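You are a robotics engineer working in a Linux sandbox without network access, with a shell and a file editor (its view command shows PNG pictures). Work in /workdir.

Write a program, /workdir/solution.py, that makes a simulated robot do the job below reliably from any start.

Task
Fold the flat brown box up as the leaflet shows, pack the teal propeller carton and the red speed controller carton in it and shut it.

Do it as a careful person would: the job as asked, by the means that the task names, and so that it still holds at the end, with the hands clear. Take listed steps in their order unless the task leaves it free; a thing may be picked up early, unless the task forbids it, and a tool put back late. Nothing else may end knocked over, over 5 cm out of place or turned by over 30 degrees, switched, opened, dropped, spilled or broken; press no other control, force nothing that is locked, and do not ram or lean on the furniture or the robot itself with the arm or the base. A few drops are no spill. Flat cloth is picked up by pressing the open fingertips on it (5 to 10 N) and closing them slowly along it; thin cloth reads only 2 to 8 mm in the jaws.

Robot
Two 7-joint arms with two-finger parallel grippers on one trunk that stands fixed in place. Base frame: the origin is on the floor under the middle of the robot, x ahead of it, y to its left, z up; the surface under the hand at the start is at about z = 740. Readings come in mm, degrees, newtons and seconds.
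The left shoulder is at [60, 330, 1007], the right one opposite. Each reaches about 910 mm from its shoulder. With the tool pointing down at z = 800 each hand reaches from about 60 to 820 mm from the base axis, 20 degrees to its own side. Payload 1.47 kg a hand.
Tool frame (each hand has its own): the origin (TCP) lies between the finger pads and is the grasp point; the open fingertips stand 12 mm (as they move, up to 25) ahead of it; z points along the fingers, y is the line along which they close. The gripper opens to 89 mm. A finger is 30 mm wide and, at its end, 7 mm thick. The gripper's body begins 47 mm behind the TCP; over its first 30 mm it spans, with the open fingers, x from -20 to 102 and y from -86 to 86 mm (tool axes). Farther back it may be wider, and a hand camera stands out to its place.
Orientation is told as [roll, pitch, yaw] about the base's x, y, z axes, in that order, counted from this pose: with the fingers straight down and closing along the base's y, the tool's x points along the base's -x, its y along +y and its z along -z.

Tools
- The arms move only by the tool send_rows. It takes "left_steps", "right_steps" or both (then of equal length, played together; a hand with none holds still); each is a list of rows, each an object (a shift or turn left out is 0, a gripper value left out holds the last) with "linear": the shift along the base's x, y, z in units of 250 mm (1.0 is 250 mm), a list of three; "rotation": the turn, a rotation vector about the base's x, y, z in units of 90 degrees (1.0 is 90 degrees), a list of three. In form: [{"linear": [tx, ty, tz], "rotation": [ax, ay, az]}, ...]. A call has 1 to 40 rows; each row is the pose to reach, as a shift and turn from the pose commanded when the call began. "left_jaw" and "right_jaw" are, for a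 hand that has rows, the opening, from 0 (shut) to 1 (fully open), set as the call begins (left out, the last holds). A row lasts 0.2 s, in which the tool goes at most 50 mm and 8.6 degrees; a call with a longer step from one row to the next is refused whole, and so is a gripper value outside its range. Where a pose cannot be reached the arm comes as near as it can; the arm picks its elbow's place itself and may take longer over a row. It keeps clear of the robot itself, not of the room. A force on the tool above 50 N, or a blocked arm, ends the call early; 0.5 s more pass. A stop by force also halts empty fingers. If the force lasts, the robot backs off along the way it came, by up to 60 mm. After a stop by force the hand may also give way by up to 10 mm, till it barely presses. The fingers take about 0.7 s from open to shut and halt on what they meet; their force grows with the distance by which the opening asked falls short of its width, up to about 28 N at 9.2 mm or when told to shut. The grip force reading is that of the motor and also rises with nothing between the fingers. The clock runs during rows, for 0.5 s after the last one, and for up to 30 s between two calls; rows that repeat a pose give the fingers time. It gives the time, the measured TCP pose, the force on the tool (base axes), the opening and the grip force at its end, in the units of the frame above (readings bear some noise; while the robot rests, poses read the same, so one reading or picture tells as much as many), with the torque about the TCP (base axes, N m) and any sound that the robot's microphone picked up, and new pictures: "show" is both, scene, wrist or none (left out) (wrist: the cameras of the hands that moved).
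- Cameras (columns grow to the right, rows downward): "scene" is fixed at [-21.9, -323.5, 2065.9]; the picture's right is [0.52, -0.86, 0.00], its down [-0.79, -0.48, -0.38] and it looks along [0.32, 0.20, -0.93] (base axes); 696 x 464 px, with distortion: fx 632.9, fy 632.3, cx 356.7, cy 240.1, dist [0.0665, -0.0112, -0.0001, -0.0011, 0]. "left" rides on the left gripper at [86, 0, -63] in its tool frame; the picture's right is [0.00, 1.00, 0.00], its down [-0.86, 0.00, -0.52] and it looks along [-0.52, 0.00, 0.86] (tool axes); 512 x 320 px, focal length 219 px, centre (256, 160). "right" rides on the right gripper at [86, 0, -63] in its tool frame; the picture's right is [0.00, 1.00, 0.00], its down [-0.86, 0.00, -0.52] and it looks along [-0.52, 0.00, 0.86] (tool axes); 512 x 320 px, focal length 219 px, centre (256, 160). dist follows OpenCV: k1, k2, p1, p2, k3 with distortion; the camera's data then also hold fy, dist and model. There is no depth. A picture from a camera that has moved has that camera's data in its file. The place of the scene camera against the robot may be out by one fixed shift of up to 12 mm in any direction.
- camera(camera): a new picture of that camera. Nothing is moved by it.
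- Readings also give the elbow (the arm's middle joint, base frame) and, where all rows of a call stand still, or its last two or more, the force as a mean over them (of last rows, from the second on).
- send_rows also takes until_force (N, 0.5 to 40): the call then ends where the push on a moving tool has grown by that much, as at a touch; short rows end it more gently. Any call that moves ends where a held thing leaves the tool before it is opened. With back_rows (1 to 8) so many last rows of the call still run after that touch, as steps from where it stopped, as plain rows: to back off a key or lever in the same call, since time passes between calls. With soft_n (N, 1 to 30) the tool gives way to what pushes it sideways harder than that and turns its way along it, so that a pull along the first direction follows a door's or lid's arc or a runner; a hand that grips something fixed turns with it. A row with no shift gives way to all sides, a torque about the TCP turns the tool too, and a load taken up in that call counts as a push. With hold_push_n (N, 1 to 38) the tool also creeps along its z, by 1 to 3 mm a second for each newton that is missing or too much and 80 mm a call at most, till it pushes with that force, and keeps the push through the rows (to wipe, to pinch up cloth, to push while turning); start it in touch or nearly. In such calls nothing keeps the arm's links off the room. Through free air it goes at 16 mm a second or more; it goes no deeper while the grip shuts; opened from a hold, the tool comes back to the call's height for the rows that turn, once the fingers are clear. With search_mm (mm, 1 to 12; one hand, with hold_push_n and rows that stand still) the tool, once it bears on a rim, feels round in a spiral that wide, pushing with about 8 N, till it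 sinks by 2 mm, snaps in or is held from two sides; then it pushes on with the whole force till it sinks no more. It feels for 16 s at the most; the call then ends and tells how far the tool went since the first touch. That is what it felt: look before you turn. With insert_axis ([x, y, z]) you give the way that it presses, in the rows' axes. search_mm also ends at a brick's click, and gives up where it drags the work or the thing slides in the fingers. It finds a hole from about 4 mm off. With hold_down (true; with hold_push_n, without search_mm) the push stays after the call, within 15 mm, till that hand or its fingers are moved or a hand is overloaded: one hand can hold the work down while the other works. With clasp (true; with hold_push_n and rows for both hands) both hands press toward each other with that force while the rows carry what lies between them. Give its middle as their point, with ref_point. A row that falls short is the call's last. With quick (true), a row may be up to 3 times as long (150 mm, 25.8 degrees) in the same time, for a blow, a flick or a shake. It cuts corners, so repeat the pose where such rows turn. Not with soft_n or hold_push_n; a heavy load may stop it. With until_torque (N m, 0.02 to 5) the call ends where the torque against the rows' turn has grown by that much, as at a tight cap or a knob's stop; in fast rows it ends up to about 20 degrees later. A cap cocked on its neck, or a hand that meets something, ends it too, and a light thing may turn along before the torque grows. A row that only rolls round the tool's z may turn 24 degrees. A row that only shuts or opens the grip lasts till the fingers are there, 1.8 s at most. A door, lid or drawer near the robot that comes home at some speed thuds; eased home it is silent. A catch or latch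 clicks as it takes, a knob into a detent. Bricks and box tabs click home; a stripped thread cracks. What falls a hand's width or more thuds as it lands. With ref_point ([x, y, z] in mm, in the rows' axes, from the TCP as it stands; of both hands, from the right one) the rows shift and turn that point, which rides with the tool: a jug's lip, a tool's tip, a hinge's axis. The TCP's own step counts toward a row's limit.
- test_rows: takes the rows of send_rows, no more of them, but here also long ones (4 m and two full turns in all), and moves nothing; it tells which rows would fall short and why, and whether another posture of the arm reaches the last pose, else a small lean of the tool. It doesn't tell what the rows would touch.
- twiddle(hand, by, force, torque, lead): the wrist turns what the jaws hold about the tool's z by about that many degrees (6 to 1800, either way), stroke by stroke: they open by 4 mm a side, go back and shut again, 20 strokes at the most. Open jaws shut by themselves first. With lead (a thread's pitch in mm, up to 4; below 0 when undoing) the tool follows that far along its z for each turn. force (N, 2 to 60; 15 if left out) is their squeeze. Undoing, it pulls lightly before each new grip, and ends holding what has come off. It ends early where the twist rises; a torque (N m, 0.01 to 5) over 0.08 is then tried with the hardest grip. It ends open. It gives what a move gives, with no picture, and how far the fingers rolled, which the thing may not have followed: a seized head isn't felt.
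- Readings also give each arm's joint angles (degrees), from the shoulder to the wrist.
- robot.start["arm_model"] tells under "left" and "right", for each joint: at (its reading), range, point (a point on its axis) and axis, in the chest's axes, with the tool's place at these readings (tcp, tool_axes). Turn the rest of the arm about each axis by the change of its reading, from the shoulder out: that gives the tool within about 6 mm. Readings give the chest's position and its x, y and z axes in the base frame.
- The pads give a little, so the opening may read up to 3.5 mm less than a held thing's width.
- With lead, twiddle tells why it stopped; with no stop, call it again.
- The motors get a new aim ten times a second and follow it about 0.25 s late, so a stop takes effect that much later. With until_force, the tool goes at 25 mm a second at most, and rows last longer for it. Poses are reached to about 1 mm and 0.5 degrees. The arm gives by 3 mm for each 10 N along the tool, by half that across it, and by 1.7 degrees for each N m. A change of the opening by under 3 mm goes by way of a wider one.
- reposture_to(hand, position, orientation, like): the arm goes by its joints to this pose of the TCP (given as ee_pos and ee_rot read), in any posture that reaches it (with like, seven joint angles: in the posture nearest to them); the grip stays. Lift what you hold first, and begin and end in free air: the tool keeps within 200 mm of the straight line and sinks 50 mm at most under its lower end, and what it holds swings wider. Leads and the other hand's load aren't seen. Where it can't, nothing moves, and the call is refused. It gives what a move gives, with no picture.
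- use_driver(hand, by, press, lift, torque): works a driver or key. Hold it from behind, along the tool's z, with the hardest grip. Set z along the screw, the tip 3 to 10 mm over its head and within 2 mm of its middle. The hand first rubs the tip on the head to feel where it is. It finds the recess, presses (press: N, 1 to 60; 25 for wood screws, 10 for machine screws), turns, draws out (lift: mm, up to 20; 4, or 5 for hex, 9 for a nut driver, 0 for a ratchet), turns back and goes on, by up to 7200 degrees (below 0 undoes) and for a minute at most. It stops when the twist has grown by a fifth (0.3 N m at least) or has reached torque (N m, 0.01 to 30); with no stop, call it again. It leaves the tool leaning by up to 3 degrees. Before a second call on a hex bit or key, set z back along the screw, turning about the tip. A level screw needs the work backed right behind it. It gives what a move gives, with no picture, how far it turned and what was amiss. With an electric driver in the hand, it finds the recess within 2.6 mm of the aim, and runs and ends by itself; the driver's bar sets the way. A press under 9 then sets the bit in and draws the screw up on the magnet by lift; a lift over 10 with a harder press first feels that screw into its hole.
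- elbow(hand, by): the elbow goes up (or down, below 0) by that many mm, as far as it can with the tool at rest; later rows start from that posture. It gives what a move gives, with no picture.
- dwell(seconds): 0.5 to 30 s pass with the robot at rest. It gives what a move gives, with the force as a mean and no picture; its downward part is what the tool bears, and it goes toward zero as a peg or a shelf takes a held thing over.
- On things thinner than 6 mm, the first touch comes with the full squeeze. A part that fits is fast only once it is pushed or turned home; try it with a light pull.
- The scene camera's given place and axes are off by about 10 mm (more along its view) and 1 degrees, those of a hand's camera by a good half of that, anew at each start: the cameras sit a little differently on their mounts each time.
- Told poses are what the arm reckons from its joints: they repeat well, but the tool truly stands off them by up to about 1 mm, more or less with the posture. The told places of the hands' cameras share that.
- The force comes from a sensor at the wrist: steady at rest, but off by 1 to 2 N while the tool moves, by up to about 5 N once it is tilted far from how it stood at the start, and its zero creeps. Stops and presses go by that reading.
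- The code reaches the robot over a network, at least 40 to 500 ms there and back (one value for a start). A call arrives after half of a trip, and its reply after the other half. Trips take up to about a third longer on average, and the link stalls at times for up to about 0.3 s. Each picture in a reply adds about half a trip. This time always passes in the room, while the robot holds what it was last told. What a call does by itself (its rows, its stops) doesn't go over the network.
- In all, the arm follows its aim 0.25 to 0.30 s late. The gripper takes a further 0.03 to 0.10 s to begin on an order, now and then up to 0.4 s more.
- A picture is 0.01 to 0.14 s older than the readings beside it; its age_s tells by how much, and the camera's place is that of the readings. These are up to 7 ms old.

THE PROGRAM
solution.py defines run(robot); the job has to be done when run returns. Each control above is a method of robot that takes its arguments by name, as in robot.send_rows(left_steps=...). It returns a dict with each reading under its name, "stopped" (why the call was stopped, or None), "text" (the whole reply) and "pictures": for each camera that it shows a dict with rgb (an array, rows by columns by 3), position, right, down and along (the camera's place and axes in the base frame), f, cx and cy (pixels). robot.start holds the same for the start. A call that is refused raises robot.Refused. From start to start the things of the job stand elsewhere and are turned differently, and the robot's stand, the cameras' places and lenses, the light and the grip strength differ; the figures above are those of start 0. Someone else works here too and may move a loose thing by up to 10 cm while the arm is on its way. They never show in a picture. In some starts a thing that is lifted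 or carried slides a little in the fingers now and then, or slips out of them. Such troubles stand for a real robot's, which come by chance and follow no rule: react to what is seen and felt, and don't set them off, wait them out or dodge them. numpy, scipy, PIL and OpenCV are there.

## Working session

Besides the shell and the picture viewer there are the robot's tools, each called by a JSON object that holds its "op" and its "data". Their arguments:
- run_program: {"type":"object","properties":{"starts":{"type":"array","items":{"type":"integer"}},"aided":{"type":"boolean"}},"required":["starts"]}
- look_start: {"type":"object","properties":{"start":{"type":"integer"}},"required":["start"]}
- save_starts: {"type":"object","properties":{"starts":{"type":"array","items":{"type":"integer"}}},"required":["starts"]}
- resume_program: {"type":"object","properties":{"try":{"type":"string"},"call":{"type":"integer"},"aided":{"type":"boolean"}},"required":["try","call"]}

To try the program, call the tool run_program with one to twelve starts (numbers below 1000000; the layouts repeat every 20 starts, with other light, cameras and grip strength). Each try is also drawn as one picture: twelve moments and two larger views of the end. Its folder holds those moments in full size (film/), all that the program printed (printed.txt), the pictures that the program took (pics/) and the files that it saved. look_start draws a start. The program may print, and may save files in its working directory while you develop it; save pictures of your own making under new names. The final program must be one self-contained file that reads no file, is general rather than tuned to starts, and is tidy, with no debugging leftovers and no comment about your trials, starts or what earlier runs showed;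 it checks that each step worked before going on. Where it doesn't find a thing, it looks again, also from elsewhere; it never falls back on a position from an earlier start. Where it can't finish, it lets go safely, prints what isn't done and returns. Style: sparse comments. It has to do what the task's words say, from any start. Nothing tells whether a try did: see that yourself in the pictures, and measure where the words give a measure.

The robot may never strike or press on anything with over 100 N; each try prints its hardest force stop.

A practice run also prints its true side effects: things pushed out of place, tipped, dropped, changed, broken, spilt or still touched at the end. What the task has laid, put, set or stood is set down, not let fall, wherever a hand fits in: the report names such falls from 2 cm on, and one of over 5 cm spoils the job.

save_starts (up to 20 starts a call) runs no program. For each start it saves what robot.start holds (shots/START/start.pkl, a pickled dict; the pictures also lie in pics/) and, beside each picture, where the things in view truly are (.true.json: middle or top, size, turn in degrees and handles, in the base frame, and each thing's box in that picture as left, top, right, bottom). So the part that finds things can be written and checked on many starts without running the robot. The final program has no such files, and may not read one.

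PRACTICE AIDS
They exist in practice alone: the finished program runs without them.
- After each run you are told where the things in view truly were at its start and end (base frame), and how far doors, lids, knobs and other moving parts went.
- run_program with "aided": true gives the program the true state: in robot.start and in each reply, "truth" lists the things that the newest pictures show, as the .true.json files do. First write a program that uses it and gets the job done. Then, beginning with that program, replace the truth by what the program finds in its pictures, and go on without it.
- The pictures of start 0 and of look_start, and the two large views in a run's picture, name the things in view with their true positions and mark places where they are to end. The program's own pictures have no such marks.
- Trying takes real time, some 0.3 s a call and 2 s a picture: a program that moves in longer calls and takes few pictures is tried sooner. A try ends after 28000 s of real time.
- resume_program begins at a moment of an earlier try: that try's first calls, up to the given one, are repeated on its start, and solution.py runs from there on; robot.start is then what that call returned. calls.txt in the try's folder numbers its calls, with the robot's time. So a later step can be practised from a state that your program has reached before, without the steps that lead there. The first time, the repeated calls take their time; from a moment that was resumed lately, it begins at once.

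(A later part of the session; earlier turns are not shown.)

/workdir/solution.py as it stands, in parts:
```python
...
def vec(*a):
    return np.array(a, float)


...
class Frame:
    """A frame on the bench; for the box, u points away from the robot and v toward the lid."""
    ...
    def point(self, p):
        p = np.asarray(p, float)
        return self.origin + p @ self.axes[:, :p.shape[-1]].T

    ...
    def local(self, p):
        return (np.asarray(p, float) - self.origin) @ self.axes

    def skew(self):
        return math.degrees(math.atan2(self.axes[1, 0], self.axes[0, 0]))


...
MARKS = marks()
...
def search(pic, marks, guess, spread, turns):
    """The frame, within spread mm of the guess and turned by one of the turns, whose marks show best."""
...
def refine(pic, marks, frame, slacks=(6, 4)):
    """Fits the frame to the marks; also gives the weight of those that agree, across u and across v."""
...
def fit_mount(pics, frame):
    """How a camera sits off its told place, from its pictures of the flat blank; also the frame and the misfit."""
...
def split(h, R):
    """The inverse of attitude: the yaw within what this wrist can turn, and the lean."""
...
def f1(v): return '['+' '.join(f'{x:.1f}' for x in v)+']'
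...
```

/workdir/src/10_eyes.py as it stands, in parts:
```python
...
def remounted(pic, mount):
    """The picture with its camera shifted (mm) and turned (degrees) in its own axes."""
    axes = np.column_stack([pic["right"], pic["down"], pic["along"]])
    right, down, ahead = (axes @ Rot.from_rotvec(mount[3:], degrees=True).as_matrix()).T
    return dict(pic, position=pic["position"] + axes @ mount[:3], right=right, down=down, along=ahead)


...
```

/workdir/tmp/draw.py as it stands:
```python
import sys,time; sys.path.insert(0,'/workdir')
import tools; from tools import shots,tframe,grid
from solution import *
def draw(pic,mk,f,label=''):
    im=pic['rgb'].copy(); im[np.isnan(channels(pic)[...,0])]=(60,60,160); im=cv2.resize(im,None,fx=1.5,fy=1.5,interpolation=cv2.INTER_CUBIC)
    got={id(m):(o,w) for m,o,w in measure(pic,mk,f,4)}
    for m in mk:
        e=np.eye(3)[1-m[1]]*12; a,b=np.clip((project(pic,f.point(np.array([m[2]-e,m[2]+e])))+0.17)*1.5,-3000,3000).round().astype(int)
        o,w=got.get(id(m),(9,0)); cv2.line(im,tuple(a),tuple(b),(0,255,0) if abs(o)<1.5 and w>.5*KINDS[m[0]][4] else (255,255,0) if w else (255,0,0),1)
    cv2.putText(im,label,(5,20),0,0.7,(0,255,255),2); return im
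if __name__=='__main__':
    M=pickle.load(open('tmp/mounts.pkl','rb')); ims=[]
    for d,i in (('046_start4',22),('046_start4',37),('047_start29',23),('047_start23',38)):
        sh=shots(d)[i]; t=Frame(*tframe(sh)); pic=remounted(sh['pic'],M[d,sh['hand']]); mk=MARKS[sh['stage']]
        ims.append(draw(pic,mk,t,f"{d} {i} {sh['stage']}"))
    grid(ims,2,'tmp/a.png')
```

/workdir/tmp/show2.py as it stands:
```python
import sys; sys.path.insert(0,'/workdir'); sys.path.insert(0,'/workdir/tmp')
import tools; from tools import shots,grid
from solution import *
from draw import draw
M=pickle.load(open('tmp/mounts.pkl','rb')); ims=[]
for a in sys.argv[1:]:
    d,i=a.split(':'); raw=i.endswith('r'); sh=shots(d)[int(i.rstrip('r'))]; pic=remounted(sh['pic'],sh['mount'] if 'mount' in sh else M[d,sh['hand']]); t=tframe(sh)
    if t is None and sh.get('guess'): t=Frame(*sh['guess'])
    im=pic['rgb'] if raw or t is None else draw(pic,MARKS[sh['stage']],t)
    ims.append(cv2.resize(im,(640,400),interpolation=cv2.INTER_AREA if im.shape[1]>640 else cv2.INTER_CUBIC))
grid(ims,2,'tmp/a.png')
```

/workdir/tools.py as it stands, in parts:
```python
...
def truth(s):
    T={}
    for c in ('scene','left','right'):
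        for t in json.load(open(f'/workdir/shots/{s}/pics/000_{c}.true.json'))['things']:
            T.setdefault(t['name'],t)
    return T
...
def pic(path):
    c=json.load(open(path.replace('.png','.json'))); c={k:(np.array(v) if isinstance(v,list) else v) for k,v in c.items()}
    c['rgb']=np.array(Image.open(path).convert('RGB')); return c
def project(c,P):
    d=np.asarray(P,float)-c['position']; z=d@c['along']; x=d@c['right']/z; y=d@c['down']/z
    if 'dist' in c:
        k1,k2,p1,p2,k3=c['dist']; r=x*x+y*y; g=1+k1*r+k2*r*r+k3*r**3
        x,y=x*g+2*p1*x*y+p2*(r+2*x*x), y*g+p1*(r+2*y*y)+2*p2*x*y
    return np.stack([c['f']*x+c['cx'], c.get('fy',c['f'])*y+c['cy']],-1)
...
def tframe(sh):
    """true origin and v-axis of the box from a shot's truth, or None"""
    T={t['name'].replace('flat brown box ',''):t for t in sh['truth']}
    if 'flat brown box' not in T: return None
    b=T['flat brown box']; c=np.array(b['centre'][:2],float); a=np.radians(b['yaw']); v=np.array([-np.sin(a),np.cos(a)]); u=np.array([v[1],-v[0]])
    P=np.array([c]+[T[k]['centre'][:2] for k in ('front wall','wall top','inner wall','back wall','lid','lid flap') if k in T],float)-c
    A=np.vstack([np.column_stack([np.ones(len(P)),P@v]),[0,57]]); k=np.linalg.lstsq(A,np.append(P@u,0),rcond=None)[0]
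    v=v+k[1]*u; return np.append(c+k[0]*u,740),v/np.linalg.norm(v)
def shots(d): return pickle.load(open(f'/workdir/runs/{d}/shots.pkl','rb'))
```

{"op": "run_program", "data": {"starts": [44,54,34,20,55], "aided": true}}

```text
start 44: the program ran to its end; ended at 887 s after 552 calls; force stops 3, the hardest at 50 N; side effects: none; picture: runs/065_start44/film.png
truly, at the start (base frame, mm): flat brown box middle [411.0, 163.0, 741.0], turned 7.0 degrees; teal propeller carton middle [511.0, -212.0, 750.0], turned -48.0 degrees; flat brown box inside top [411.0, 165.0, 743.0], turned 7.0 degrees; red speed controller carton middle [391.0, -289.0, 750.0], turned 107.0 degrees; flat brown box front wall middle [423.0, 63.0, 741.0], turned to -0.0 degrees (shut 90.0, open 0.0); flat brown box right side middle [522.0, 176.0, 741.0], turned to 0.0 degrees (shut 90.0, open 0.0); flat brown box wall top middle [426.0, 35.0, 741.0], turned to -0.0 degrees (shut 90.0, open 0.0); flat brown box right front ear middle [533.0, 74.0, 741.0], turned to -0.0 degrees (shut 90.0, open 0.0); flat brown box back wall middle [400.0, 264.0, 741.0], turned to -0.0 degrees (shut 90.0, open 0.0); flat brown box inner wall middle [429.0, 8.0, 741.0], turned to -0.0 degrees (shut 90.0, open 0.0); flat brown box left side middle [301.0, 150.0, 741.0], turned to 0.0 degrees (shut 90.0, open 0.0); flat brown box right back ear middle [510.0, 276.0, 741.0], turned to 0.0 degrees (shut 90.0, open 0.0); flat brown box left front ear middle [313.0, 49.0, 741.0], turned to -0.0 degrees (shut 90.0, open 0.0); flat brown box left back ear middle [289.0, 251.0, 741.0], turned to 0.0 degrees (shut 90.0, open 0.0); flat brown box lid middle [389.0, 359.0, 741.0], turned to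 0.0 degrees (shut 90.0, open 0.0); flat brown box right lid wing middle [488.0, 374.0, 741.0], turned to 0.0 degrees (shut 90.0, open 0.0)
truly, at the end (base frame, mm): flat brown box middle [426.0, 100.0, 741.0], turned -3.0 degrees; flat brown box back wall middle [431.0, 177.0, 766.0], turned to 87.6 degrees (shut 90.0, open 0.0); flat brown box left back ear middle [371.0, 176.0, 766.0], turned to 91.1 degrees (shut 90.0, open 0.0); flat brown box lid middle [427.0, 107.0, 791.0], turned to 91.8 degrees (shut 90.0, open 0.0); flat brown box left lid wing middle [345.0, 108.0, 773.0], turned to 91.3 degrees (shut 90.0, open 0.0); flat brown box left side middle [340.0, 105.0, 766.0], turned to 89.1 degrees (shut 90.0, open 0.0); flat brown box right side middle [513.0, 94.0, 766.0], turned to 89.1 degrees (shut 90.0, open 0.0); flat brown box wall top middle [422.0, 26.0, 791.0], turned to 79.5 degrees (shut 90.0, open 0.0); flat brown box lid flap middle [422.0, 34.0, 772.0], turned to 87.8 degrees (shut 90.0, open 0.0); flat brown box inner wall middle [422.0, 30.0, 768.0], turned to 99.5 degrees (shut 90.0, open 0.0); flat brown box front wall middle [422.0, 23.0, 766.0], turned to 89.5 degrees (shut 90.0, open 0.0); box leaflet middle [758.0, -14.0, 873.0], turned -74.0 degrees; landing pad middle [716.0, 520.0, 741.0], its own corners [[558.0, 687.0, 741.0], [555.0, 360.0, 741.0], [885.0, 362.0, 741.0], [775.0, 543.0, 741.0]], 88% lying open
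truly, parts that move: flat brown box front wall turns from 90 (shut) to 0 (open) degrees: -0 at the start, -0.2 to 92.3 on the way, 89.5 at the end; flat brown box right side turns from 90 (shut) to 0 (open) degrees: 0 at the start, 0 to 160.4 on the way, 89.1 at the end; flat brown box wall top turns from 90 (shut) to 0 (open) degrees: -0 at the start, -0 to 80.7 on the way, 79.5 at the end; flat brown box right front ear turns from 90 (shut) to 0 (open) degrees: -0 at the start, -76.2 to 172.1 on the way, 89.6 at the end; flat brown box back wall turns from 90 (shut) to 0 (open) degrees: -0 at the start, -0 to 90.6 on the way, 87.6 at the end; flat brown box inner wall turns from 90 (shut) to 0 (open) degrees: -0 at the start, -0 to 123.7 on the way, 99.5 at the end; flat brown box left side turns from 90 (shut) to 0 (open) degrees: 0 at the start, -0.2 to 153.7 on the way, 89.1 at the end; flat brown box right back ear turns from 90 (shut) to 0 (open) degrees: 0 at the start, -76.2 to 172 on the way, 91.2 at the end

start 54: the program ran to its end; ended at 747 s after 469 calls; force stops 0; side effects: none; picture: runs/065_start54/film.png
truly, at the start (base frame, mm): flat brown box middle [394.0, 178.0, 741.0], turned 24.0 degrees; teal propeller carton middle [321.0, -86.0, 750.0], turned -62.0 degrees; flat brown box inside top [393.0, 179.0, 743.0], turned 24.0 degrees; red speed controller carton middle [534.0, -105.0, 750.0], turned -101.0 degrees; flat brown box inner wall middle [459.0, 35.0, 741.0], turned to -0.0 degrees (shut 90.0, open 0.0); flat brown box back wall middle [352.0, 270.0, 741.0], turned to -0.0 degrees (shut 90.0, open 0.0); box leaflet middle [686.0, 23.0, 873.0], turned -93.0 degrees; flat brown box wall top middle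 [447.0, 60.0, 741.0], turned to -0.0 degrees (shut 90.0, open 0.0); flat brown box right back ear middle [454.0, 315.0, 741.0], turned to 0.0 degrees (shut 90.0, open 0.0); flat brown box left front ear middle [335.0, 39.0, 741.0], turned to -0.0 degrees (shut 90.0, open 0.0); flat brown box front wall middle [436.0, 86.0, 741.0], turned to -0.0 degrees (shut 90.0, open 0.0); flat brown box lid middle [313.0, 358.0, 741.0], turned to -0.0 degrees (shut 90.0, open 0.0); flat brown box right side middle [495.0, 224.0, 741.0], turned to -0.0 degrees (shut 90.0, open 0.0); flat brown box left back ear middle [251.0, 224.0, 741.0], turned to 0.0 degrees (shut 90.0, open 0.0); flat brown box right lid wing middle [403.0, 402.0, 741.0], turned to 0.0 degrees (shut 90.0, open 0.0); flat brown box left side middle [293.0, 132.0, 741.0], turned to 0.0 degrees (shut 90.0, open 0.0)
truly, at the end (base frame, mm): flat brown box middle [391.0, 96.0, 741.0], turned -2.0 degrees; flat brown box back wall middle [393.0, 174.0, 766.0], turned to 87.4 degrees (shut 90.0, open 0.0); flat brown box lid middle [391.0, 103.0, 791.0], turned to 91.9 degrees (shut 90.0, open 0.0); flat brown box left lid wing middle [310.0, 102.0, 773.0], turned to 92.7 degrees (shut 90.0, open 0.0); flat brown box right lid wing middle [473.0, 98.0, 773.0], turned to 91.8 degrees (shut 90.0, open 0.0); flat brown box left side middle [304.0, 98.0, 766.0], turned to 89.1 degrees (shut 90.0, open 0.0); flat brown box right side middle [478.0, 94.0, 766.0], turned to 89.1 degrees (shut 90.0, open 0.0); flat brown box wall top middle [389.0, 23.0, 791.0], turned to 78.4 degrees (shut 90.0, open 0.0); flat brown box lid flap middle [389.0, 31.0, 772.0], turned to 87.7 degrees (shut 90.0, open 0.0); flat brown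 box inner wall middle [389.0, 26.0, 768.0], turned to 100.6 degrees (shut 90.0, open 0.0); flat brown box front wall middle [389.0, 19.0, 766.0], turned to 89.5 degrees (shut 90.0, open 0.0); box leaflet middle [687.0, 23.0, 873.0], turned -92.0 degrees
truly, parts that move: flat brown box inner wall turns from 90 (shut) to 0 (open) degrees: -0 at the start, -0 to 124.1 on the way, 100.6 at the end; flat brown box back wall turns from 90 (shut) to 0 (open) degrees: -0 at the start, -0 to 90.6 on the way, 87.4 at the end; flat brown box wall top turns from 90 (shut) to 0 (open) degrees: -0 at the start, -0 to 80.6 on the way, 78.4 at the end; flat brown box right back ear turns from 90 (shut) to 0 (open) degrees: 0 at the start, -74.8 to 172.1 on the way, 90.2 at the end; flat brown box left front ear turns from 90 (shut) to 0 (open) degrees: -0 at the start, -76.3 to 172 on the way, 89.6 at the end; flat brown box front wall turns from 90 (shut) to 0 (open) degrees: -0 at the start, -0.1 to 91.9 on the way, 89.5 at the end; flat brown box lid turns from 90 (shut) to 0 (open) degrees: -0 at the start, -1.1 to 91.9 on the way, 91.9 at the end; flat brown box right side turns from 90 (shut) to 0 (open) degrees: -0 at the start, -0.1 to 160.1 on the way, 89.1 at the end

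start 34: the program ran to its end; ended at 804 s after 502 calls; force stops 1, the hardest at 50 N; side effects: none; picture: runs/065_start34/film.png
truly, at the start (base frame, mm): flat brown box middle [394.0, 178.0, 741.0], turned 24.0 degrees; teal propeller carton middle [321.0, -86.0, 750.0], turned -62.0 degrees; flat brown box inside top [393.0, 180.0, 743.0], turned 24.0 degrees; red speed controller carton middle [534.0, -105.0, 750.0], turned -101.0 degrees; box leaflet middle [686.0, 23.0, 873.0], turned -93.0 degrees; flat brown box inner wall middle [459.0, 35.0, 741.0], turned to -0.0 degrees (shut 90.0, open 0.0); flat brown box back wall middle [352.0, 270.0, 741.0], turned to -0.0 degrees (shut 90.0, open 0.0); flat brown box right side middle [495.0, 224.0, 741.0], turned to -0.0 degrees (shut 90.0, open 0.0); flat brown box wall top middle [447.0, 60.0, 741.0], turned to -0.0 degrees (shut 90.0, open 0.0); flat brown box right back ear middle [454.0, 315.0, 741.0], turned to 0.0 degrees (shut 90.0, open 0.0); flat brown box front wall middle [436.0, 86.0, 741.0], turned to -0.0 degrees (shut 90.0, open 0.0); flat brown box left side middle [293.0, 132.0, 741.0], turned to 0.0 degrees (shut 90.0, open 0.0); flat brown box right front ear middle [537.0, 130.0, 741.0], turned to -0.0 degrees (shut 90.0, open 0.0); flat brown box left back ear middle [251.0, 224.0, 741.0], turned to 0.0 degrees (shut 90.0, open 0.0); flat brown box left front ear middle [335.0, 39.0, 741.0], turned to -0.0 degrees (shut 90.0, open 0.0); flat brown box lid middle [313.0, 358.0, 741.0], turned to -0.0 degrees (shut 90.0, open 0.0)
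truly, at the end (base frame, mm): flat brown box middle [398.0, 91.0, 741.0], turned -1.0 degrees; flat brown box back wall middle [400.0, 169.0, 766.0], turned to 87.4 degrees (shut 90.0, open 0.0); flat brown box lid middle [398.0, 99.0, 791.0], turned to 92.0 degrees (shut 90.0, open 0.0); flat brown box left lid wing middle [317.0, 97.0, 773.0], turned to 92.6 degrees (shut 90.0, open 0.0); flat brown box right lid wing middle [479.0, 93.0, 773.0], turned to 92.3 degrees (shut 90.0, open 0.0); flat brown box left side middle [312.0, 93.0, 766.0], turned to 90.3 degrees (shut 90.0, open 0.0); flat brown box right side middle [484.0, 89.0, 766.0], turned to 90.2 degrees (shut 90.0, open 0.0); flat brown box wall top middle [396.0, 18.0, 791.0], turned to 79.1 degrees (shut 90.0, open 0.0); flat brown box lid flap middle [397.0, 26.0, 772.0], turned to 87.6 degrees (shut 90.0, open 0.0); flat brown box inner wall middle [396.0, 22.0, 768.0], turned to 99.9 degrees (shut 90.0, open 0.0); flat brown box front wall middle [396.0, 15.0, 766.0], turned to 89.5 degrees (shut 90.0, open 0.0); box leaflet middle [686.0, 23.0, 873.0], turned -93.0 degrees
truly, parts that move: flat brown box inner wall turns from 90 (shut) to 0 (open) degrees: -0 at the start, -0 to 135.3 on the way, 99.9 at the end; flat brown box back wall turns from 90 (shut) to 0 (open) degrees: -0 at the start, -0 to 90.6 on the way, 87.4 at the end; flat brown box right side turns from 90 (shut) to 0 (open) degrees: -0 at the start, -0 to 159.8 on the way, 90.2 at the end; flat brown box wall top turns from 90 (shut) to 0 (open) degrees: -0 at the start, -0 to 81.7 on the way, 79.1 at the end; flat brown box right back ear turns from 90 (shut) to 0 (open) degrees: 0 at the start, -73.6 to 172 on the way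, 89.4 at the end; flat brown box front wall turns from 90 (shut) to 0 (open) degrees: -0 at the start, -0.2 to 91 on the way, 89.5 at the end; flat brown box left side turns from 90 (shut) to 0 (open) degrees: 0 at the start, 0 to 160.7 on the way, 90.3 at the end; flat brown box right front ear turns from 90 (shut) to 0 (open) degrees: -0 at the start, -73.6 to 172 on the way, 89.6 at the end

start 20: the program ran to its end; ended at 897 s after 482 calls; force stops 0; side effects: none; picture: runs/065_start20/film.png
truly, at the start (base frame, mm): flat brown box middle [351.0, 137.0, 741.0], turned 180.0 degrees; teal propeller carton middle [636.0, -337.0, 750.0], turned -108.0 degrees; flat brown box inside top [351.0, 136.0, 743.0], turned 180.0 degrees; red speed controller carton middle [369.0, -232.0, 750.0], turned 106.0 degrees; flat brown box back wall middle [350.0, 36.0, 741.0], turned to -0.0 degrees (shut 90.0, open 0.0); flat brown box left side middle [462.0, 136.0, 741.0], turned to 0.0 degrees (shut 90.0, open 0.0); flat brown box left back ear middle [461.0, 36.0, 741.0], turned to 0.0 degrees (shut 90.0, open 0.0); flat brown box lid flap middle [348.0, -151.0, 741.0], turned to 0.0 degrees (shut 90.0, open 0.0); flat brown box front wall middle [352.0, 239.0, 741.0], turned to -0.0 degrees (shut 90.0, open 0.0); flat brown box right side middle [240.0, 138.0, 741.0], turned to -0.0 degrees (shut 90.0, open 0.0); flat brown box right back ear middle [239.0, 38.0, 741.0], turned to 0.0 degrees (shut 90.0, open 0.0); flat brown box left front ear middle [463.0, 239.0, 741.0], turned to -0.0 degrees (shut 90.0, open 0.0); flat brown box wall top middle [352.0, 266.0, 741.0], turned to -0.0 degrees (shut 90.0, open 0.0); flat brown box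 left lid wing middle [450.0, -64.0, 741.0], turned to 0.0 degrees (shut 90.0, open 0.0); flat brown box lid middle [349.0, -60.0, 741.0], turned to 0.0 degrees (shut 90.0, open 0.0); flat brown box inner wall middle [352.0, 294.0, 741.0], turned to 0.0 degrees (shut 90.0, open 0.0)
truly, at the end (base frame, mm): flat brown box middle [392.0, 162.0, 741.0], turned 180.0 degrees; flat brown box inside top [392.0, 160.0, 743.0], turned 180.0 degrees; flat brown box back wall middle [392.0, 84.0, 766.0], turned to 87.5 degrees (shut 90.0, open 0.0); flat brown box right back ear middle [332.0, 89.0, 766.0], turned to 90.3 degrees (shut 90.0, open 0.0); flat brown box left back ear middle [451.0, 88.0, 766.0], turned to 90.4 degrees (shut 90.0, open 0.0); flat brown box lid middle [392.0, 155.0, 791.0], turned to 92.0 degrees (shut 90.0, open 0.0); flat brown box right lid wing middle [310.0, 158.0, 772.0], turned to 90.0 degrees (shut 90.0, open 0.0); flat brown box left lid wing middle [473.0, 157.0, 773.0], turned to 94.1 degrees (shut 90.0, open 0.0); flat brown box right side middle [305.0, 162.0, 766.0], turned to 89.1 degrees (shut 90.0, open 0.0); flat brown box left side middle [479.0, 161.0, 766.0], turned to 89.1 degrees (shut 90.0, open 0.0); flat brown box wall top middle [392.0, 235.0, 791.0], turned to 79.2 degrees (shut 90.0, open 0.0); flat brown box left front ear middle [450.0, 235.0, 766.0], turned to 89.6 degrees (shut 90.0, open 0.0); flat brown box front wall middle [392.0, 238.0, 766.0], turned to 89.5 degrees (shut 90.0, open 0.0); flat brown box inner wall middle [392.0, 231.0, 768.0], turned to 99.8 degrees (shut 90.0, open 0.0); flat brown box lid flap middle [392.0, 227.0, 772.0], turned to 87.6 degrees (shut 90.0, open 0.0); flat brown box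 right front ear middle [335.0, 235.0, 766.0], turned to 89.6 degrees (shut 90.0, open 0.0)
truly, parts that move: flat brown box back wall turns from 90 (shut) to 0 (open) degrees: -0 at the start, -0 to 90.7 on the way, 87.5 at the end; flat brown box left side turns from 90 (shut) to 0 (open) degrees: 0 at the start, 0 to 160.2 on the way, 89.1 at the end; flat brown box left back ear turns from 90 (shut) to 0 (open) degrees: 0 at the start, -75.5 to 172.1 on the way, 90.4 at the end; flat brown box lid flap turns from 90 (shut) to 0 (open) degrees: 0 at the start, -0.4 to 134.1 on the way, 87.6 at the end; flat brown box front wall turns from 90 (shut) to 0 (open) degrees: -0 at the start, -0.2 to 91.4 on the way, 89.5 at the end; flat brown box right side turns from 90 (shut) to 0 (open) degrees: -0 at the start, -0 to 160.3 on the way, 89.1 at the end; flat brown box right back ear turns from 90 (shut) to 0 (open) degrees: 0 at the start, -75.7 to 172.1 on the way, 90.3 at the end; flat brown box left front ear turns from 90 (shut) to 0 (open) degrees: -0 at the start, -75.5 to 172.1 on the way, 89.6 at the end

start 55: the program ran to its end; ended at 750 s after 420 calls; force stops 0; side effects: none; picture: runs/065_start55/film.png
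truly, at the start (base frame, mm): flat brown box middle [523.0, 57.0, 741.0], turned 23.0 degrees; teal propeller carton middle [356.0, -222.0, 750.0], turned -46.0 degrees; flat brown box inside top [522.0, 59.0, 743.0], turned 23.0 degrees; red speed controller carton middle [522.0, -285.0, 750.0], turned 29.0 degrees; flat brown box back wall middle [483.0, 150.0, 741.0], turned to -0.0 degrees (shut 90.0, open 0.0); flat brown box left back ear middle [381.0, 106.0, 741.0], turned to 0.0 degrees (shut 90.0, open 0.0); flat brown box lid middle [445.0, 238.0, 741.0], turned to 0.0 degrees (shut 90.0, open 0.0); flat brown box left lid wing middle [351.0, 201.0, 741.0], turned to 0.0 degrees (shut 90.0, open 0.0); flat brown box left side middle [421.0, 13.0, 741.0], turned to 0.0 degrees (shut 90.0, open 0.0); flat brown box right back ear middle [585.0, 194.0, 741.0], turned to 0.0 degrees (shut 90.0, open 0.0); flat brown box right lid wing middle [536.0, 281.0, 741.0], turned to 0.0 degrees (shut 90.0, open 0.0); flat brown box lid flap middle [408.0, 322.0, 741.0], turned to 0.0 degrees (shut 90.0, open 0.0); flat brown box right side middle [625.0, 101.0, 741.0], turned to 0.0 degrees (shut 90.0, open 0.0); flat brown box left front ear middle [462.0, -81.0, 741.0], turned to -0.0 degrees (shut 90.0, open 0.0); flat brown box front wall middle [563.0, -36.0, 741.0], turned to -0.0 degrees (shut 90.0, open 0.0); flat brown box wall top middle [574.0, -61.0, 741.0], turned to -0.0 degrees (shut 90.0, open 0.0)
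truly, at the end (base frame, mm): flat brown box middle [446.0, 45.0, 741.0], turned 0.0 degrees; flat brown box back wall middle [446.0, 123.0, 766.0], turned to 87.5 degrees (shut 90.0, open 0.0); flat brown box lid middle [446.0, 52.0, 791.0], turned to 91.9 degrees (shut 90.0, open 0.0); flat brown box left lid wing middle [364.0, 50.0, 773.0], turned to 89.9 degrees (shut 90.0, open 0.0); flat brown box left side middle [359.0, 46.0, 766.0], turned to 89.1 degrees (shut 90.0, open 0.0); flat brown box wall top middle [445.0, -28.0, 791.0], turned to 79.1 degrees (shut 90.0, open 0.0); flat brown box right side middle [532.0, 45.0, 766.0], turned to 89.1 degrees (shut 90.0, open 0.0); flat brown box front wall middle [445.0, -31.0, 766.0], turned to 89.5 degrees (shut 90.0, open 0.0); flat brown box inner wall middle [445.0, -24.0, 768.0], turned to 99.9 degrees (shut 90.0, open 0.0); flat brown box lid flap middle [445.0, -20.0, 772.0], turned to 87.7 degrees (shut 90.0, open 0.0); box leaflet middle [822.0, 64.0, 873.0], turned -96.0 degrees
truly, parts that move: flat brown box back wall turns from 90 (shut) to 0 (open) degrees: -0 at the start, -0 to 90.6 on the way, 87.5 at the end; flat brown box left back ear turns from 90 (shut) to 0 (open) degrees: 0 at the start, -76 to 172.1 on the way, 90.5 at the end; flat brown box lid turns from 90 (shut) to 0 (open) degrees: 0 at the start, -0.9 to 91.9 on the way, 91.9 at the end; flat brown box left lid wing turns from 90 (shut) to 0 (open) degrees: 0 at the start, 0 to 169.9 on the way, 89.9 at the end; flat brown box left side turns from 90 (shut) to 0 (open) degrees: 0 at the start, 0 to 160.4 on the way, 89.1 at the end; flat brown box right back ear turns from 90 (shut) to 0 (open) degrees: 0 at the start, -73.1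 to 172.1 on the way, 90.6 at the end; flat brown box right lid wing turns from 90 (shut) to 0 (open) degrees: 0 at the start, 0 to 170.5 on the way, 93.5 at the end; flat brown box lid flap turns from 90 (shut) to 0 (open) degrees: 0 at the start, -1.3 to 134.3 on the way, 87.7 at the end
```

```bash
cd /workdir; python3 sum.py 5 | grep -v '^  File\|^Traceback\|^<run' | cut -c1-170
```

```text
== 065_start20 187 lines
20s place r [385.         160.48543742 740.        ]  [147.6 300.9 269.3] F [-0.2 0.3 -0.2]  box [-1.3 -3.8] 1 
887s home l 1.5 stopped [0.3 -64.1 53.5] F [-0.6 -0.5 1.3] lid=92 flap=88 box [0.6 0.8] 1 
The box is folded, packed and shut.
edge 213.41141256019003 [(58, '[367.9 -2
{}{'view': -392, 'pick': -348, 'make_room': -366, 'set_down': -369}
   {'repost': 13, 'gripped': 3, 'down': 3, 'shoved': 2, 'eased': 7, 'hold': 6, 'preload': 6, 'swept': 5, 'ear': 4, 'wedge': 10, 'rolled': 1, 'flap': 1}
== 065_start34 205 lines
   see 4 l flat teal 20.0 [333.5 -85.2] 0.97 err [12.5 0.8 2.0]
   see 4 l flat red 20.0 [547.1 -103.4] 0.98 err [13.1 1.6 0.7]
21s place r [395.  95. 740.]  [-54.2 -357.9 269.2] F [-0.0 -0.1 0.0]  box [-2.4 1.1] -1 
   see 5 r flat red 20.0 [547.6 -104.0] 0.96 err [13.6 1.0 -2.5]
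  ! 403s roll [] stopped in row 3 (left hand): the force on the tool passed its limit at 50 N (the readings are from after the sto
791s home r 1.4 stopped [0.6 -63.4 53.4] F [-0.4 -0.7 1.6] ebL=89 ebR=89 lid=92 flap=88 box [-1.5 -0.6] -1 
The box is folded, packed and shut.
edge 219.6975996105991 [(58, '[371.6 -24
{}{'view': -374, 'pick': -355, 'make_room': -353, 'set_down': -358, 'park': -411, 'stand_by': -349, 'pack': -346}
   {'repost': 11, 'gripped': 4, 'down': 4, 'shoved': 3, 'eased': 8, 'hold': 6, 'preload': 6, 'swept': 5, 'ear': 4, 'rolled': 2, 'wedge': 13, 'flap': 1}
== 065_start44 215 lines
17s place r [356.47309722  95.         740.        ]  [52.7 -346.8 269.9] F [-0.3 0.0 0.4]  box [3.2 -6.3] 1 
   see 12 l flat [369.3 95.6 1.8] 0.6 [-1.0 -7.1 -11.5 -0.1 0.7 -1.8] err [-5.1 3.1 1.6]
   see 13 l flat [368.5 96.2 1.9] 38.1 [15.5 18.3] err [-5.7 3.0 1.7]
   see 14 l flat [368.9 96.7 1.9] 34.2 [15.5 15.7] err [-5.6 2.5 1.6]
   see 15 l flat [368.4 96.7 2.0] 33.4 [14.6 14.5] err [-5.3 2.6 1.6]
   see 16 l one side [387.0 96.5 1.3] 30.7 [12.7 14.5] err [-5.5 1.6 1.7]
   see 17 l one side [388.1 97.1 1.4] 31.7 [14.2 12.9] err [-5.0 1.8 1.7]
   see 18 l one side [394.7 98.4 1.7] 32.2 [13.4 14.0] err [-5.1 2.0 1.5]
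   see 19 l one side [395.5 98.9 1.8] 30.8 [13.7 13.0] err [-5.0 2.6 1.6]
   see 20 l one side [414.6 100.3 1.2] 26.5 [13.8 13.8] err [-5.7 2.4 1.6]
   see 21 l one side [415.7 100.6 1.3] 32.4 [14.5 12.8] err [-5.2 1.3 1.6]
  ! 288s pry [] stopped in row 2 (right hand): the force on the tool passed its limit at 50 N (the readings are from after the sto
  ! 296s pry [] stopped in row 5 (right hand): the force on the tool passed its limit at 50 N (the readings are from after the sto
  ! 303s pry [] stopped in row 5 (right hand): the force on the tool passed its limit at 50 N (the readings are from after the sto
   see 22 l one side [432.6 102.9 -1.2] 30.8 [12.7 12.5] err [-5.6 1.9 1.6]
   see 23 l one side [433.2 102.0 -1.2] 31.5 [13.5 13.1] err [-5.3 1.7 1.7]
   see 24 l sides [433.0 102.2 -1.3] 29.4 [14.3 11.1] err [-5.5 2.0 1.6]
   see 25 l sides [433.1 102.0 -1.3] 27.0 [13.2 11.2] err [-5.1 1.8 1.6]
   see 32 l tray [424.3 100.5 -2.0] 31.2 [13.6 10.8] err [-5.4 1.5 1.6]
   see 33 l tray [425.6 102.0 -1.8] 29.1 [13.1 9.8] err [-5.1 1.7 1.7]
   see 34 l tray [426.2 100.6 -1.9] 31.2 [13.1 9.8] err [-5.3 2.4 1.8]
   see 35 l open [426.9 107.3 -2.0] 13.5 [5.1 4.6] err [-5.1 7.1 1.5]
   see 36 l lid [426.8 102.2 -1.6] 15.1 [8.8 4.7] err [-5.2 2.1 2.0]
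   see 37 l lid [425.5 102.2 -1.6] 14.2 [7.6 4.9] err [-5.8 2.0 1.9]
   see 38 l one wing [424.4 102.0 -1.9] 12.7 [5.9 5.3] err [-5.7 1.8 1.4]
   see 39 l wings [424.4 102.1 -2.1] 10.5 [5.1 4.1] err [-5.1 1.8 1.1]
   see 46 r open red 20.0 [387.5 -290.9] 0.94 err [-3.5 -1.9 89.8]
   see 48 r open red 20.0 [388.0 -290.2] 0.94 err [-3.0 -1.2 89.7]
   see 51 r open red 20.0 [387.4 -290.7] 0.95 err [-3.6 -1.7 89.7]
   see 55 l packed [424.8 100.2 -2.0] 17.1 [5.5 5.5] err [-3.5 1.2 1.3]
   see 56 l packed [424.3 102.7 -1.3] 18.2 [5.5 5.2] err [-6.1 3.4 2.0]
877s home r 2.0 stopped [0.3 -63.8 54.0] F [-1.6 -0.7 1.4] lid=92 flap=88 box [1.8 -2.7] -2 
   see 57 l shut [426.6 100.8 -1.7] 13.1 [5.1 5.2] err [-5.3 0.5 1.7]
The box is folded, packed and shut.
edge 268.59663560618077 [(58, '[340.9 -2
{}{'stand_by': -350}
   {'repost': 5, 'shoved': 2, 'eased': 12, 'hold': 8, 'preload': 8, 'swept': 5, 'ear': 4, 'wedge': 16, 'rolled': 1, 'flap': 1, 'gripped': 2, 'down': 2}
== 065_start54 185 lines
21s place r [390.  95. 740.]  [-48.2 -357.0 269.7] F [-0.1 0.5 0.4]  box [1.1 1.8] 0 
737s home r 1.8 stopped [-0.1 -63.4 53.8] F [-0.1 -0.3 1.1] lid=92 flap=88 box [-1.0 2.0] -1 
The box is folded, packed and shut.
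edge 219.2085063999217 [(58, '[365.2 -23
{}{'view': -365, 'make_room': -347, 'set_down': -350}
   {'repost': 3, 'gripped': 4, 'down': 4, 'shoved': 3, 'eased': 6, 'hold': 5, 'preload': 6, 'swept': 5, 'ear': 4, 'wedge': 14, 'rolled': 1, 'flap': 1}
== 065_start55 168 lines
19s place r [440.78755101  53.81776971 740.        ]  [-117.5 -192.7 269.6] F [-0.6 0.2 0.1]  box [-0.2 3.6] -1 
739s home r 1.4 stopped [0.2 -64.3 53.4] F [-1.0 -0.5 1.7] lid=92 flap=88 box [1.6 -1.6] 0 
The box is folded, packed and shut.
edge 270.2933455287896 [(58, '[434.5 -21
{}{'view': -370, 'pick': -351}
   {'repost': 3, 'shoved': 2, 'eased': 5, 'hold': 5, 'preload': 6, 'swept': 5, 'ear': 4, 'wedge': 14, 'rolled': 1, 'flap': 1, 'gripped': 2, 'down': 2}
```

```bash
cd /workdir && sed -n 110,178p src/12_marks.py; cat tools.py | head -30; python3 - <<'E'
import sys; sys.path.insert(0,'/workdir')
from tools import *
last=None
for i,sh in enumerate(shots('065_start54')):
    t=[(t['centre'],t['yaw']) for t in sh['truth'] if 'leaflet' in t['name']]
    if t and t!=last: print(i,sh['t'],sh['stage'],t); last=t
E
python3 tmp/show2.py 065_start44:10 065_start44:11 065_start44:12 065_start44:13
```

```text
def measure(pic, marks, frame, slack):
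    """Where each mark shows within slack mm of its place: the mark, its offset, its weight."""
    image, found = channels(pic), []
    offsets = np.arange(-slack - 14.0, slack + 15)
    grid = mesh(offsets, np.linspace(-PIECE / 2, PIECE / 2, 25), 0.0)
    for mark in marks:
        kind, axis, middle, bright = mark
        strip = middle + (grid if axis == 0 else grid[..., [1, 0, 2]])
        profile = sample(pic, image, frame.point(strip)).mean(axis=1, keepdims=True)
        c = contrast(profile, kind, 0, 1.0)[14:-14, 0] * (1 if KINDS[kind][1] else bright)
        k = int(np.nan_to_num(c).argmax())
        if 0 < k < len(c) - 1 and c[k] > 0.3 and c[k - 1] + c[k + 1] < 2 * c[k]:
            peak = k - slack + (c[k + 1] - c[k - 1]) / (4 * c[k] - 2 * c[k - 1] - 2 * c[k + 1])
            found.append((mark, peak, KINDS[kind][4] * clarity(c[k])))
    return found


def refine(pic, marks, frame, slacks=(6, 4)):
    """Fits the frame to the marks; also gives the weight of those that agree, across u and across v."""
    support = np.zeros(2)
    for slack in slacks:
        found = measure(pic, marks, frame, slack)
        if not found:
            return frame, np.zeros(2)
        A = np.array([(1, 0, -p[1] / 100) if axis == 0 else (0, 1, p[0] / 100) for (_, axis, p, _), _, _ in found])
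        b, w = np.array([f[1:] for f in found]).T
        q = np.zeros(3)
        for _ in range(8):
            agree = w / (1 + ((A @ q - b) / (0.3 * slack)) ** 2)
            q = np.linalg.solve((A.T * agree) @ A + 0.05 * np.eye(3), (A.T * agree) @ b)
        frame = Frame(frame.point(q[:2]), frame.way((-q[2] / 100, 1)))
        support = agree @ A[:, :2]
    return frame, support


def fit_mount(pics, frame):
    """How a camera sits off its told place, from its pictures of the flat blank; also the frame and the misfit."""
    marks = [m for m in MARKS["flat"] if m[0] in ("crease", "double")]
    mount = np.zeros(6)
    frames = [refine(p, MARKS["flat"], search(p, MARKS["flat"], frame, 24, np.arange(-3, 3.1, 1.5))[1])[0] for p in pics]
    for slack in (8, 4, 4):
        views = []
        for pic, f in zip(pics, frames):
            seen = remounted(pic, mount)
            found = measure(seen, marks, f, slack)
            axes, middles = np.array([np.eye(3)[m[1]] for m, _, _ in found]), np.array([m[2] for m, _, _ in found])
            if len(found) < 8:
                return mount, frame, 99.0
            offsets, weights = np.array([f[1:] for f in found]).T
            views.append((pic, project(seen, f.point(middles + axes * offsets[:, None])), axes, middles, weights))

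        def moved(q):
            return Frame(frame.origin + (q[6], q[7], 0), turn(Z, q[8]) @ frame.axes[:, 1])

        def misses(q):
            level, f = frame.origin[2] + CARD, moved(q)
            return np.hstack([w * ((f.local(on_level(remounted(p, q[:6]), px, level)) - m) * a).sum(1)
                              for p, px, a, m, w in views] + [q[:3] / 12, q[3:6] / 1.2])

        fit = least_squares(misses, np.append(mount, (0, 0, 0)), loss="cauchy", f_scale=0.2 * slack)
        mount, frame = fit.x[:6], moved(fit.x)
        frames = [frame] * len(pics)
    return mount, frame, float(np.median(np.abs(fit.fun)))


def find_blank(pic, guess):
    """The flat blank near the guess and its score, allowing for a camera that sits off its told place."""
    frame = search(pic, MARKS["flat"], guess, 190, np.arange(-45, 46, 1.5))[1]
    mount, frame, _ = fit_mount([pic], frame)
import pickle, json, numpy as np, cv2
from PIL import Image
def load(s): return pickle.load(open(f'/workdir/shots/{s}/start.pkl','rb'))
def truth(s):
    T={}
    for c in ('scene','left','right'):
        for t in json.load(open(f'/workdir/shots/{s}/pics/000_{c}.true.json'))['things']:
            T.setdefault(t['name'],t)
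    return T
def grid(ims, cols, path, scale=1):
    h=max(i.shape[0] for i in ims); w=max(i.shape[1] for i in ims)
    rows=(len(ims)+cols-1)//cols
    G=np.zeros((rows*h,cols*w,3),np.uint8)
    for k,i in enumerate(ims):
        G[k//cols*h:k//cols*h+i.shape[0],k%cols*w:k%cols*w+i.shape[1]]=i
    if scale!=1: G=cv2.resize(G,None,fx=scale,fy=scale,interpolation=cv2.INTER_CUBIC if scale>1 else cv2.INTER_AREA)
    Image.fromarray(G).save(path)
def pic(path):
    c=json.load(open(path.replace('.png','.json'))); c={k:(np.array(v) if isinstance(v,list) else v) for k,v in c.items()}
    c['rgb']=np.array(Image.open(path).convert('RGB')); return c
def project(c,P):
    d=np.asarray(P,float)-c['position']; z=d@c['along']; x=d@c['right']/z; y=d@c['down']/z
    if 'dist' in c:
        k1,k2,p1,p2,k3=c['dist']; r=x*x+y*y; g=1+k1*r+k2*r*r+k3*r**3
        x,y=x*g+2*p1*x*y+p2*(r+2*x*x), y*g+p1*(r+2*y*y)+2*p2*x*y
    return np.stack([c['f']*x+c['cx'], c.get('fy',c['f'])*y+c['cy']],-1)
def ortho(c,x0,x1,y0,y1,s,z=741):
    xs=np.arange(x1,x0,-s); ys=np.arange(y1,y0,-s)
    Xg,Yg=np.meshgrid(xs,ys,indexing='ij'); P=np.stack([Xg,Yg,np.full_like(Xg,z,dtype=float)],-1)
    uv=project(c,P).astype(np.float32)
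2 14.8 flat [([686.0, 23.0, 873.0], -93.0)]
7 49.7 flat [([687.0, 23.0, 873.0], -92.0)]
```

View /workdir/tmp/a.png

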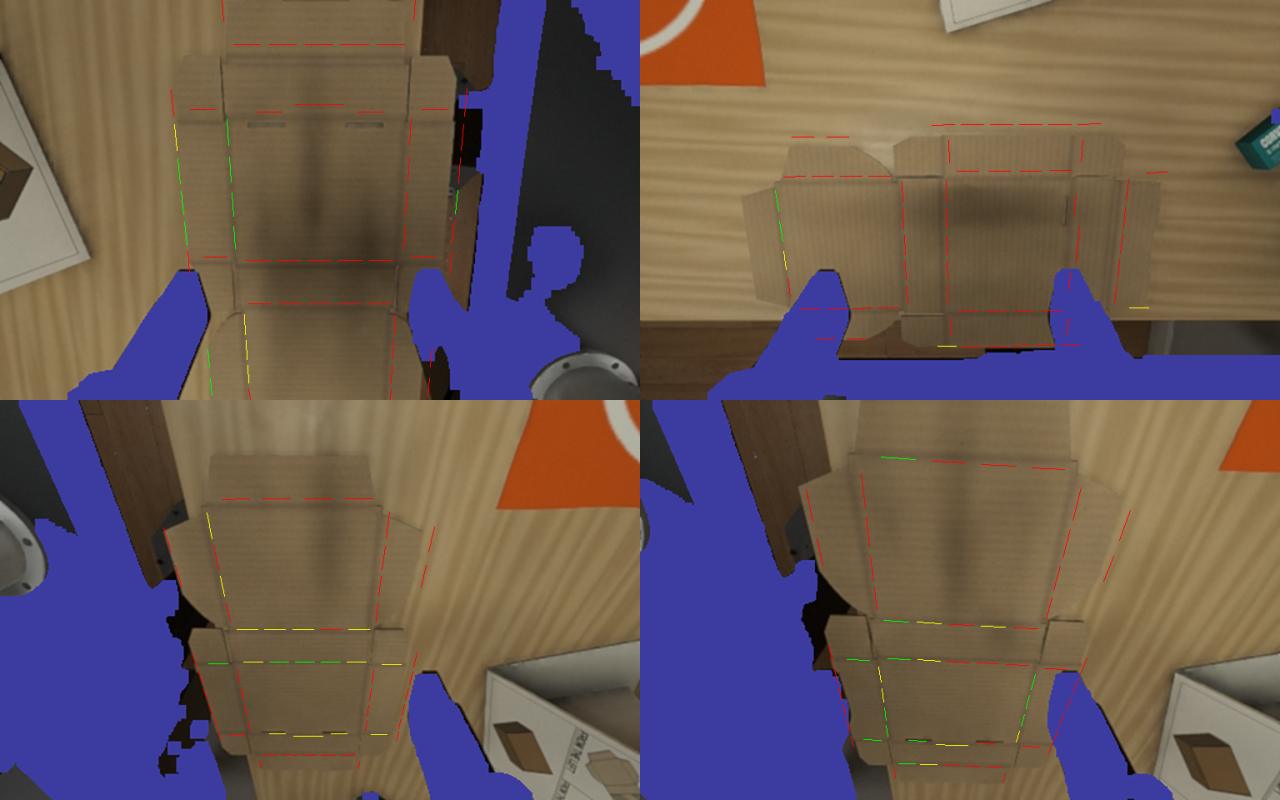

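```bash
cd /workdir && sed -n 30,60p tools.py; cat tmp/show2.py; python3 - <<'E'
import sys; sys.path.insert(0,'/workdir')
from tools import *
c=pic('/workdir/shots/14/pics/000_scene.png'); t=truth(14)['box leaflet']; im=cv2.resize(c['rgb'],None,fx=2,fy=2,interpolation=cv2.INTER_CUBIC)
a=np.radians(t['yaw']); ex=np.array([np.cos(a),np.sin(a),0]); ey=np.array([-np.sin(a),np.cos(a),0]); m=np.array(t['centre'])
for d,z,col in((-96.5,-132,(255,0,0)),(96.5,-132,(0,0,255)),(-48,132,(255,0,255)),(0,132,(0,255,0)),(48,132,(255,255,0)),(96.5,132,(0,255,255))):
    P=project(c,[m+s*210*ex+d*ey+(0,0,z) for s in(-1,1)])*2
    cv2.line(im,tuple(P[0].astype(int)),tuple(P[1].astype(int)),col,1)
Image.fromarray(im[0:560,300:1000]).save('tmp/a.png')
E
```

```text
    uv=project(c,P).astype(np.float32)
    return cv2.remap(c['rgb'],uv[...,0],uv[...,1],cv2.INTER_CUBIC)
def tframe(sh):
    """true origin and v-axis of the box from a shot's truth, or None"""
    T={t['name'].replace('flat brown box ',''):t for t in sh['truth']}
    if 'flat brown box' not in T: return None
    b=T['flat brown box']; c=np.array(b['centre'][:2],float); a=np.radians(b['yaw']); v=np.array([-np.sin(a),np.cos(a)]); u=np.array([v[1],-v[0]])
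    P=np.array([c]+[T[k]['centre'][:2] for k in ('front wall','wall top','inner wall','back wall','lid','lid flap') if k in T],float)-c
    A=np.vstack([np.column_stack([np.ones(len(P)),P@v]),[0,57]]); k=np.linalg.lstsq(A,np.append(P@u,0),rcond=None)[0]
    v=v+k[1]*u; return np.append(c+k[0]*u,740),v/np.linalg.norm(v)
def shots(d): return pickle.load(open(f'/workdir/runs/{d}/shots.pkl','rb'))
import sys; sys.path.insert(0,'/workdir'); sys.path.insert(0,'/workdir/tmp')
import tools; from tools import shots,grid
from solution import *
from draw import draw
M=pickle.load(open('tmp/mounts.pkl','rb')); ims=[]
for a in sys.argv[1:]:
    d,i=a.split(':'); raw=i.endswith('r'); sh=shots(d)[int(i.rstrip('r'))]; pic=remounted(sh['pic'],sh['mount'] if 'mount' in sh else M[d,sh['hand']]); t=tframe(sh)
    if t is None and sh.get('guess'): t=Frame(*sh['guess'])
    im=pic['rgb'] if raw or t is None else draw(pic,MARKS[sh['stage']],t)
    ims.append(cv2.resize(im,(640,400),interpolation=cv2.INTER_AREA if im.shape[1]>640 else cv2.INTER_CUBIC))
grid(ims,2,'tmp/a.png')
```

View /workdir/tmp/a.png

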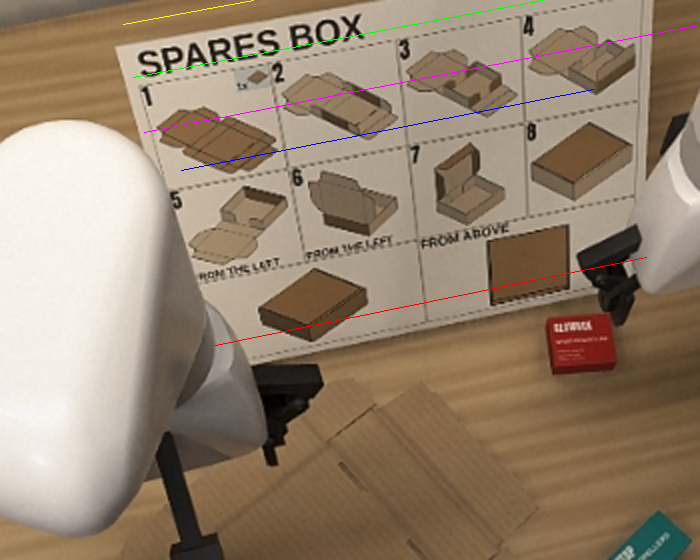

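```bash
cd /workdir && cat > tmp/t8.py <<'E'
import sys,glob,os; sys.path.insert(0,'/workdir')
from tools import shots
from solution import *
import solution as S
def cal_sets(d):
    sh=shots(d); out=[]
    for l in open(f'runs/{d}/log.txt'):
        if l.startswith('   see') and 'teal' not in l and 'red' not in l:
            nums=re.findall(r'\[([^\]]*)\]',l)
            if len(nums[1].split())==6:
                i=int(l.split()[1]); out.append((i,sh[i-2:i+1],sh[i+1] if i+1<len(sh) else None))
    return out
def errs(f,t,v): p=vec(0,v); return [*(t.local(f.point(p))[:2]-p),f.skew()-t.skew()]
if __name__=='__main__':
  for d in sys.argv[1:]:
    for i,shs,nxt in cal_sets(d):
        pics=[s['pic'] for s in shs]; t=tframe(shs[-1]); g=Frame(*shs[-1]['guess'])
        g=refine(pics[-1],MARKS['flat'],search(pics[-1],MARKS['flat'],g,16,np.arange(-4.5,5,1.5))[1])[0]
        m,f,mis=fit_mount(pics,g)
        print(d,i,shs[0]['hand'][0],f1(m),f'{mis:.2f}',f1(errs(f,t,60)))
        for k in range(3):
            p2=[remounted(p,m) for p in pics]
            fr=[refine(p,MARKS['flat'],search(p,MARKS['flat'],f,16,np.arange(-3,3.1,1.5))[1]) for p in p2]
            if k==0: print('    per view',[f1(errs(a,t,60)) for a,_ in fr],[f1(b) for _,b in fr])
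E
python3 tmp/t8.py 065_start44 060_start44 065_start54; grep -n 'def remounted' -A12 src/10_eyes.py
```

```text
065_start44 9 r [0.8 -3.8 7.2 -0.3 0.5 -0.3] 0.37 [0.1 1.3 -0.1]
    per view ['[0.1 1.3 -0.0]', '[0.2 1.3 0.0]', '[0.1 1.4 -0.1]'] ['[15.6 15.7]', '[14.4 21.9]', '[15.8 16.7]']
065_start44 12 l [-1.0 -7.1 -11.5 -0.1 0.7 -1.8] 0.57 [-1.1 2.6 1.6]
    per view ['[-0.2 2.9 1.4]', '[-1.4 2.0 1.5]', '[-1.4 2.8 1.6]'] ['[13.3 15.6]', '[8.1 16.9]', '[16.4 17.3]']
060_start44 9 r [1.7 -3.4 7.3 -0.2 0.3 -0.2] 0.38 [0.2 0.4 -0.3]
    per view ['[0.1 0.3 -0.2]', '[0.5 0.4 -0.2]', '[0.2 0.6 -0.3]'] ['[15.3 16.0]', '[14.2 21.8]', '[16.0 17.0]']
060_start44 12 l [0.9 -7.0 -11.5 -0.2 0.5 -1.2] 0.57 [-1.4 1.7 0.9]
    per view ['[-0.4 2.1 0.7]', '[-2.1 1.1 0.8]', '[-1.5 1.9 1.0]'] ['[12.9 15.6]', '[7.7 16.9]', '[16.3 17.9]']
065_start54 18 r [-7.3 -1.5 -7.5 -0.1 0.1 0.1] 0.41 [-1.2 -0.9 -0.0]
    per view ['[-1.3 -1.0 0.1]', '[-1.3 -1.0 -0.1]', '[-1.2 -0.7 -0.1]'] ['[13.2 16.9]', '[16.5 20.0]', '[15.0 11.1]']
065_start54 21 l [-3.4 -2.8 -5.7 0.6 -0.3 -0.5] 0.32 [0.8 -0.8 0.2]
    per view ['[0.9 -0.7 0.3]', '[0.7 -0.9 0.2]', '[0.9 -0.7 0.4]'] ['[14.0 16.8]', '[13.7 20.4]', '[18.3 19.5]']
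22:def remounted(pic, mount):
23-    """The picture with its camera shifted (mm) and turned (degrees) in its own axes."""
24-    axes = np.column_stack([pic["right"], pic["down"], pic["along"]])
25-    right, down, ahead = (axes @ Rot.from_rotvec(mount[3:], degrees=True).as_matrix()).T
26-    return dict(pic, position=pic["position"] + axes @ mount[:3], right=right, down=down, along=ahead)
27-
28-
29-def colours(pic):
30-    """Redness, yellowness and brightness, logarithmic and counted from those of the wood and card."""
31-    r, g, b = np.log(cv2.GaussianBlur(np.float32(pic["rgb"]), (0, 0), 0.8) + 3).transpose(2, 0, 1)
32-    planes = np.array([r - g, g - b, (r + g) / 2])
33-    warm = planes[1] > np.percentile(planes[1], 60) - 0.2
34-    wood = warm & (planes[0] < 0.6) & (planes[2] > np.percentile(planes[2], 45))
```

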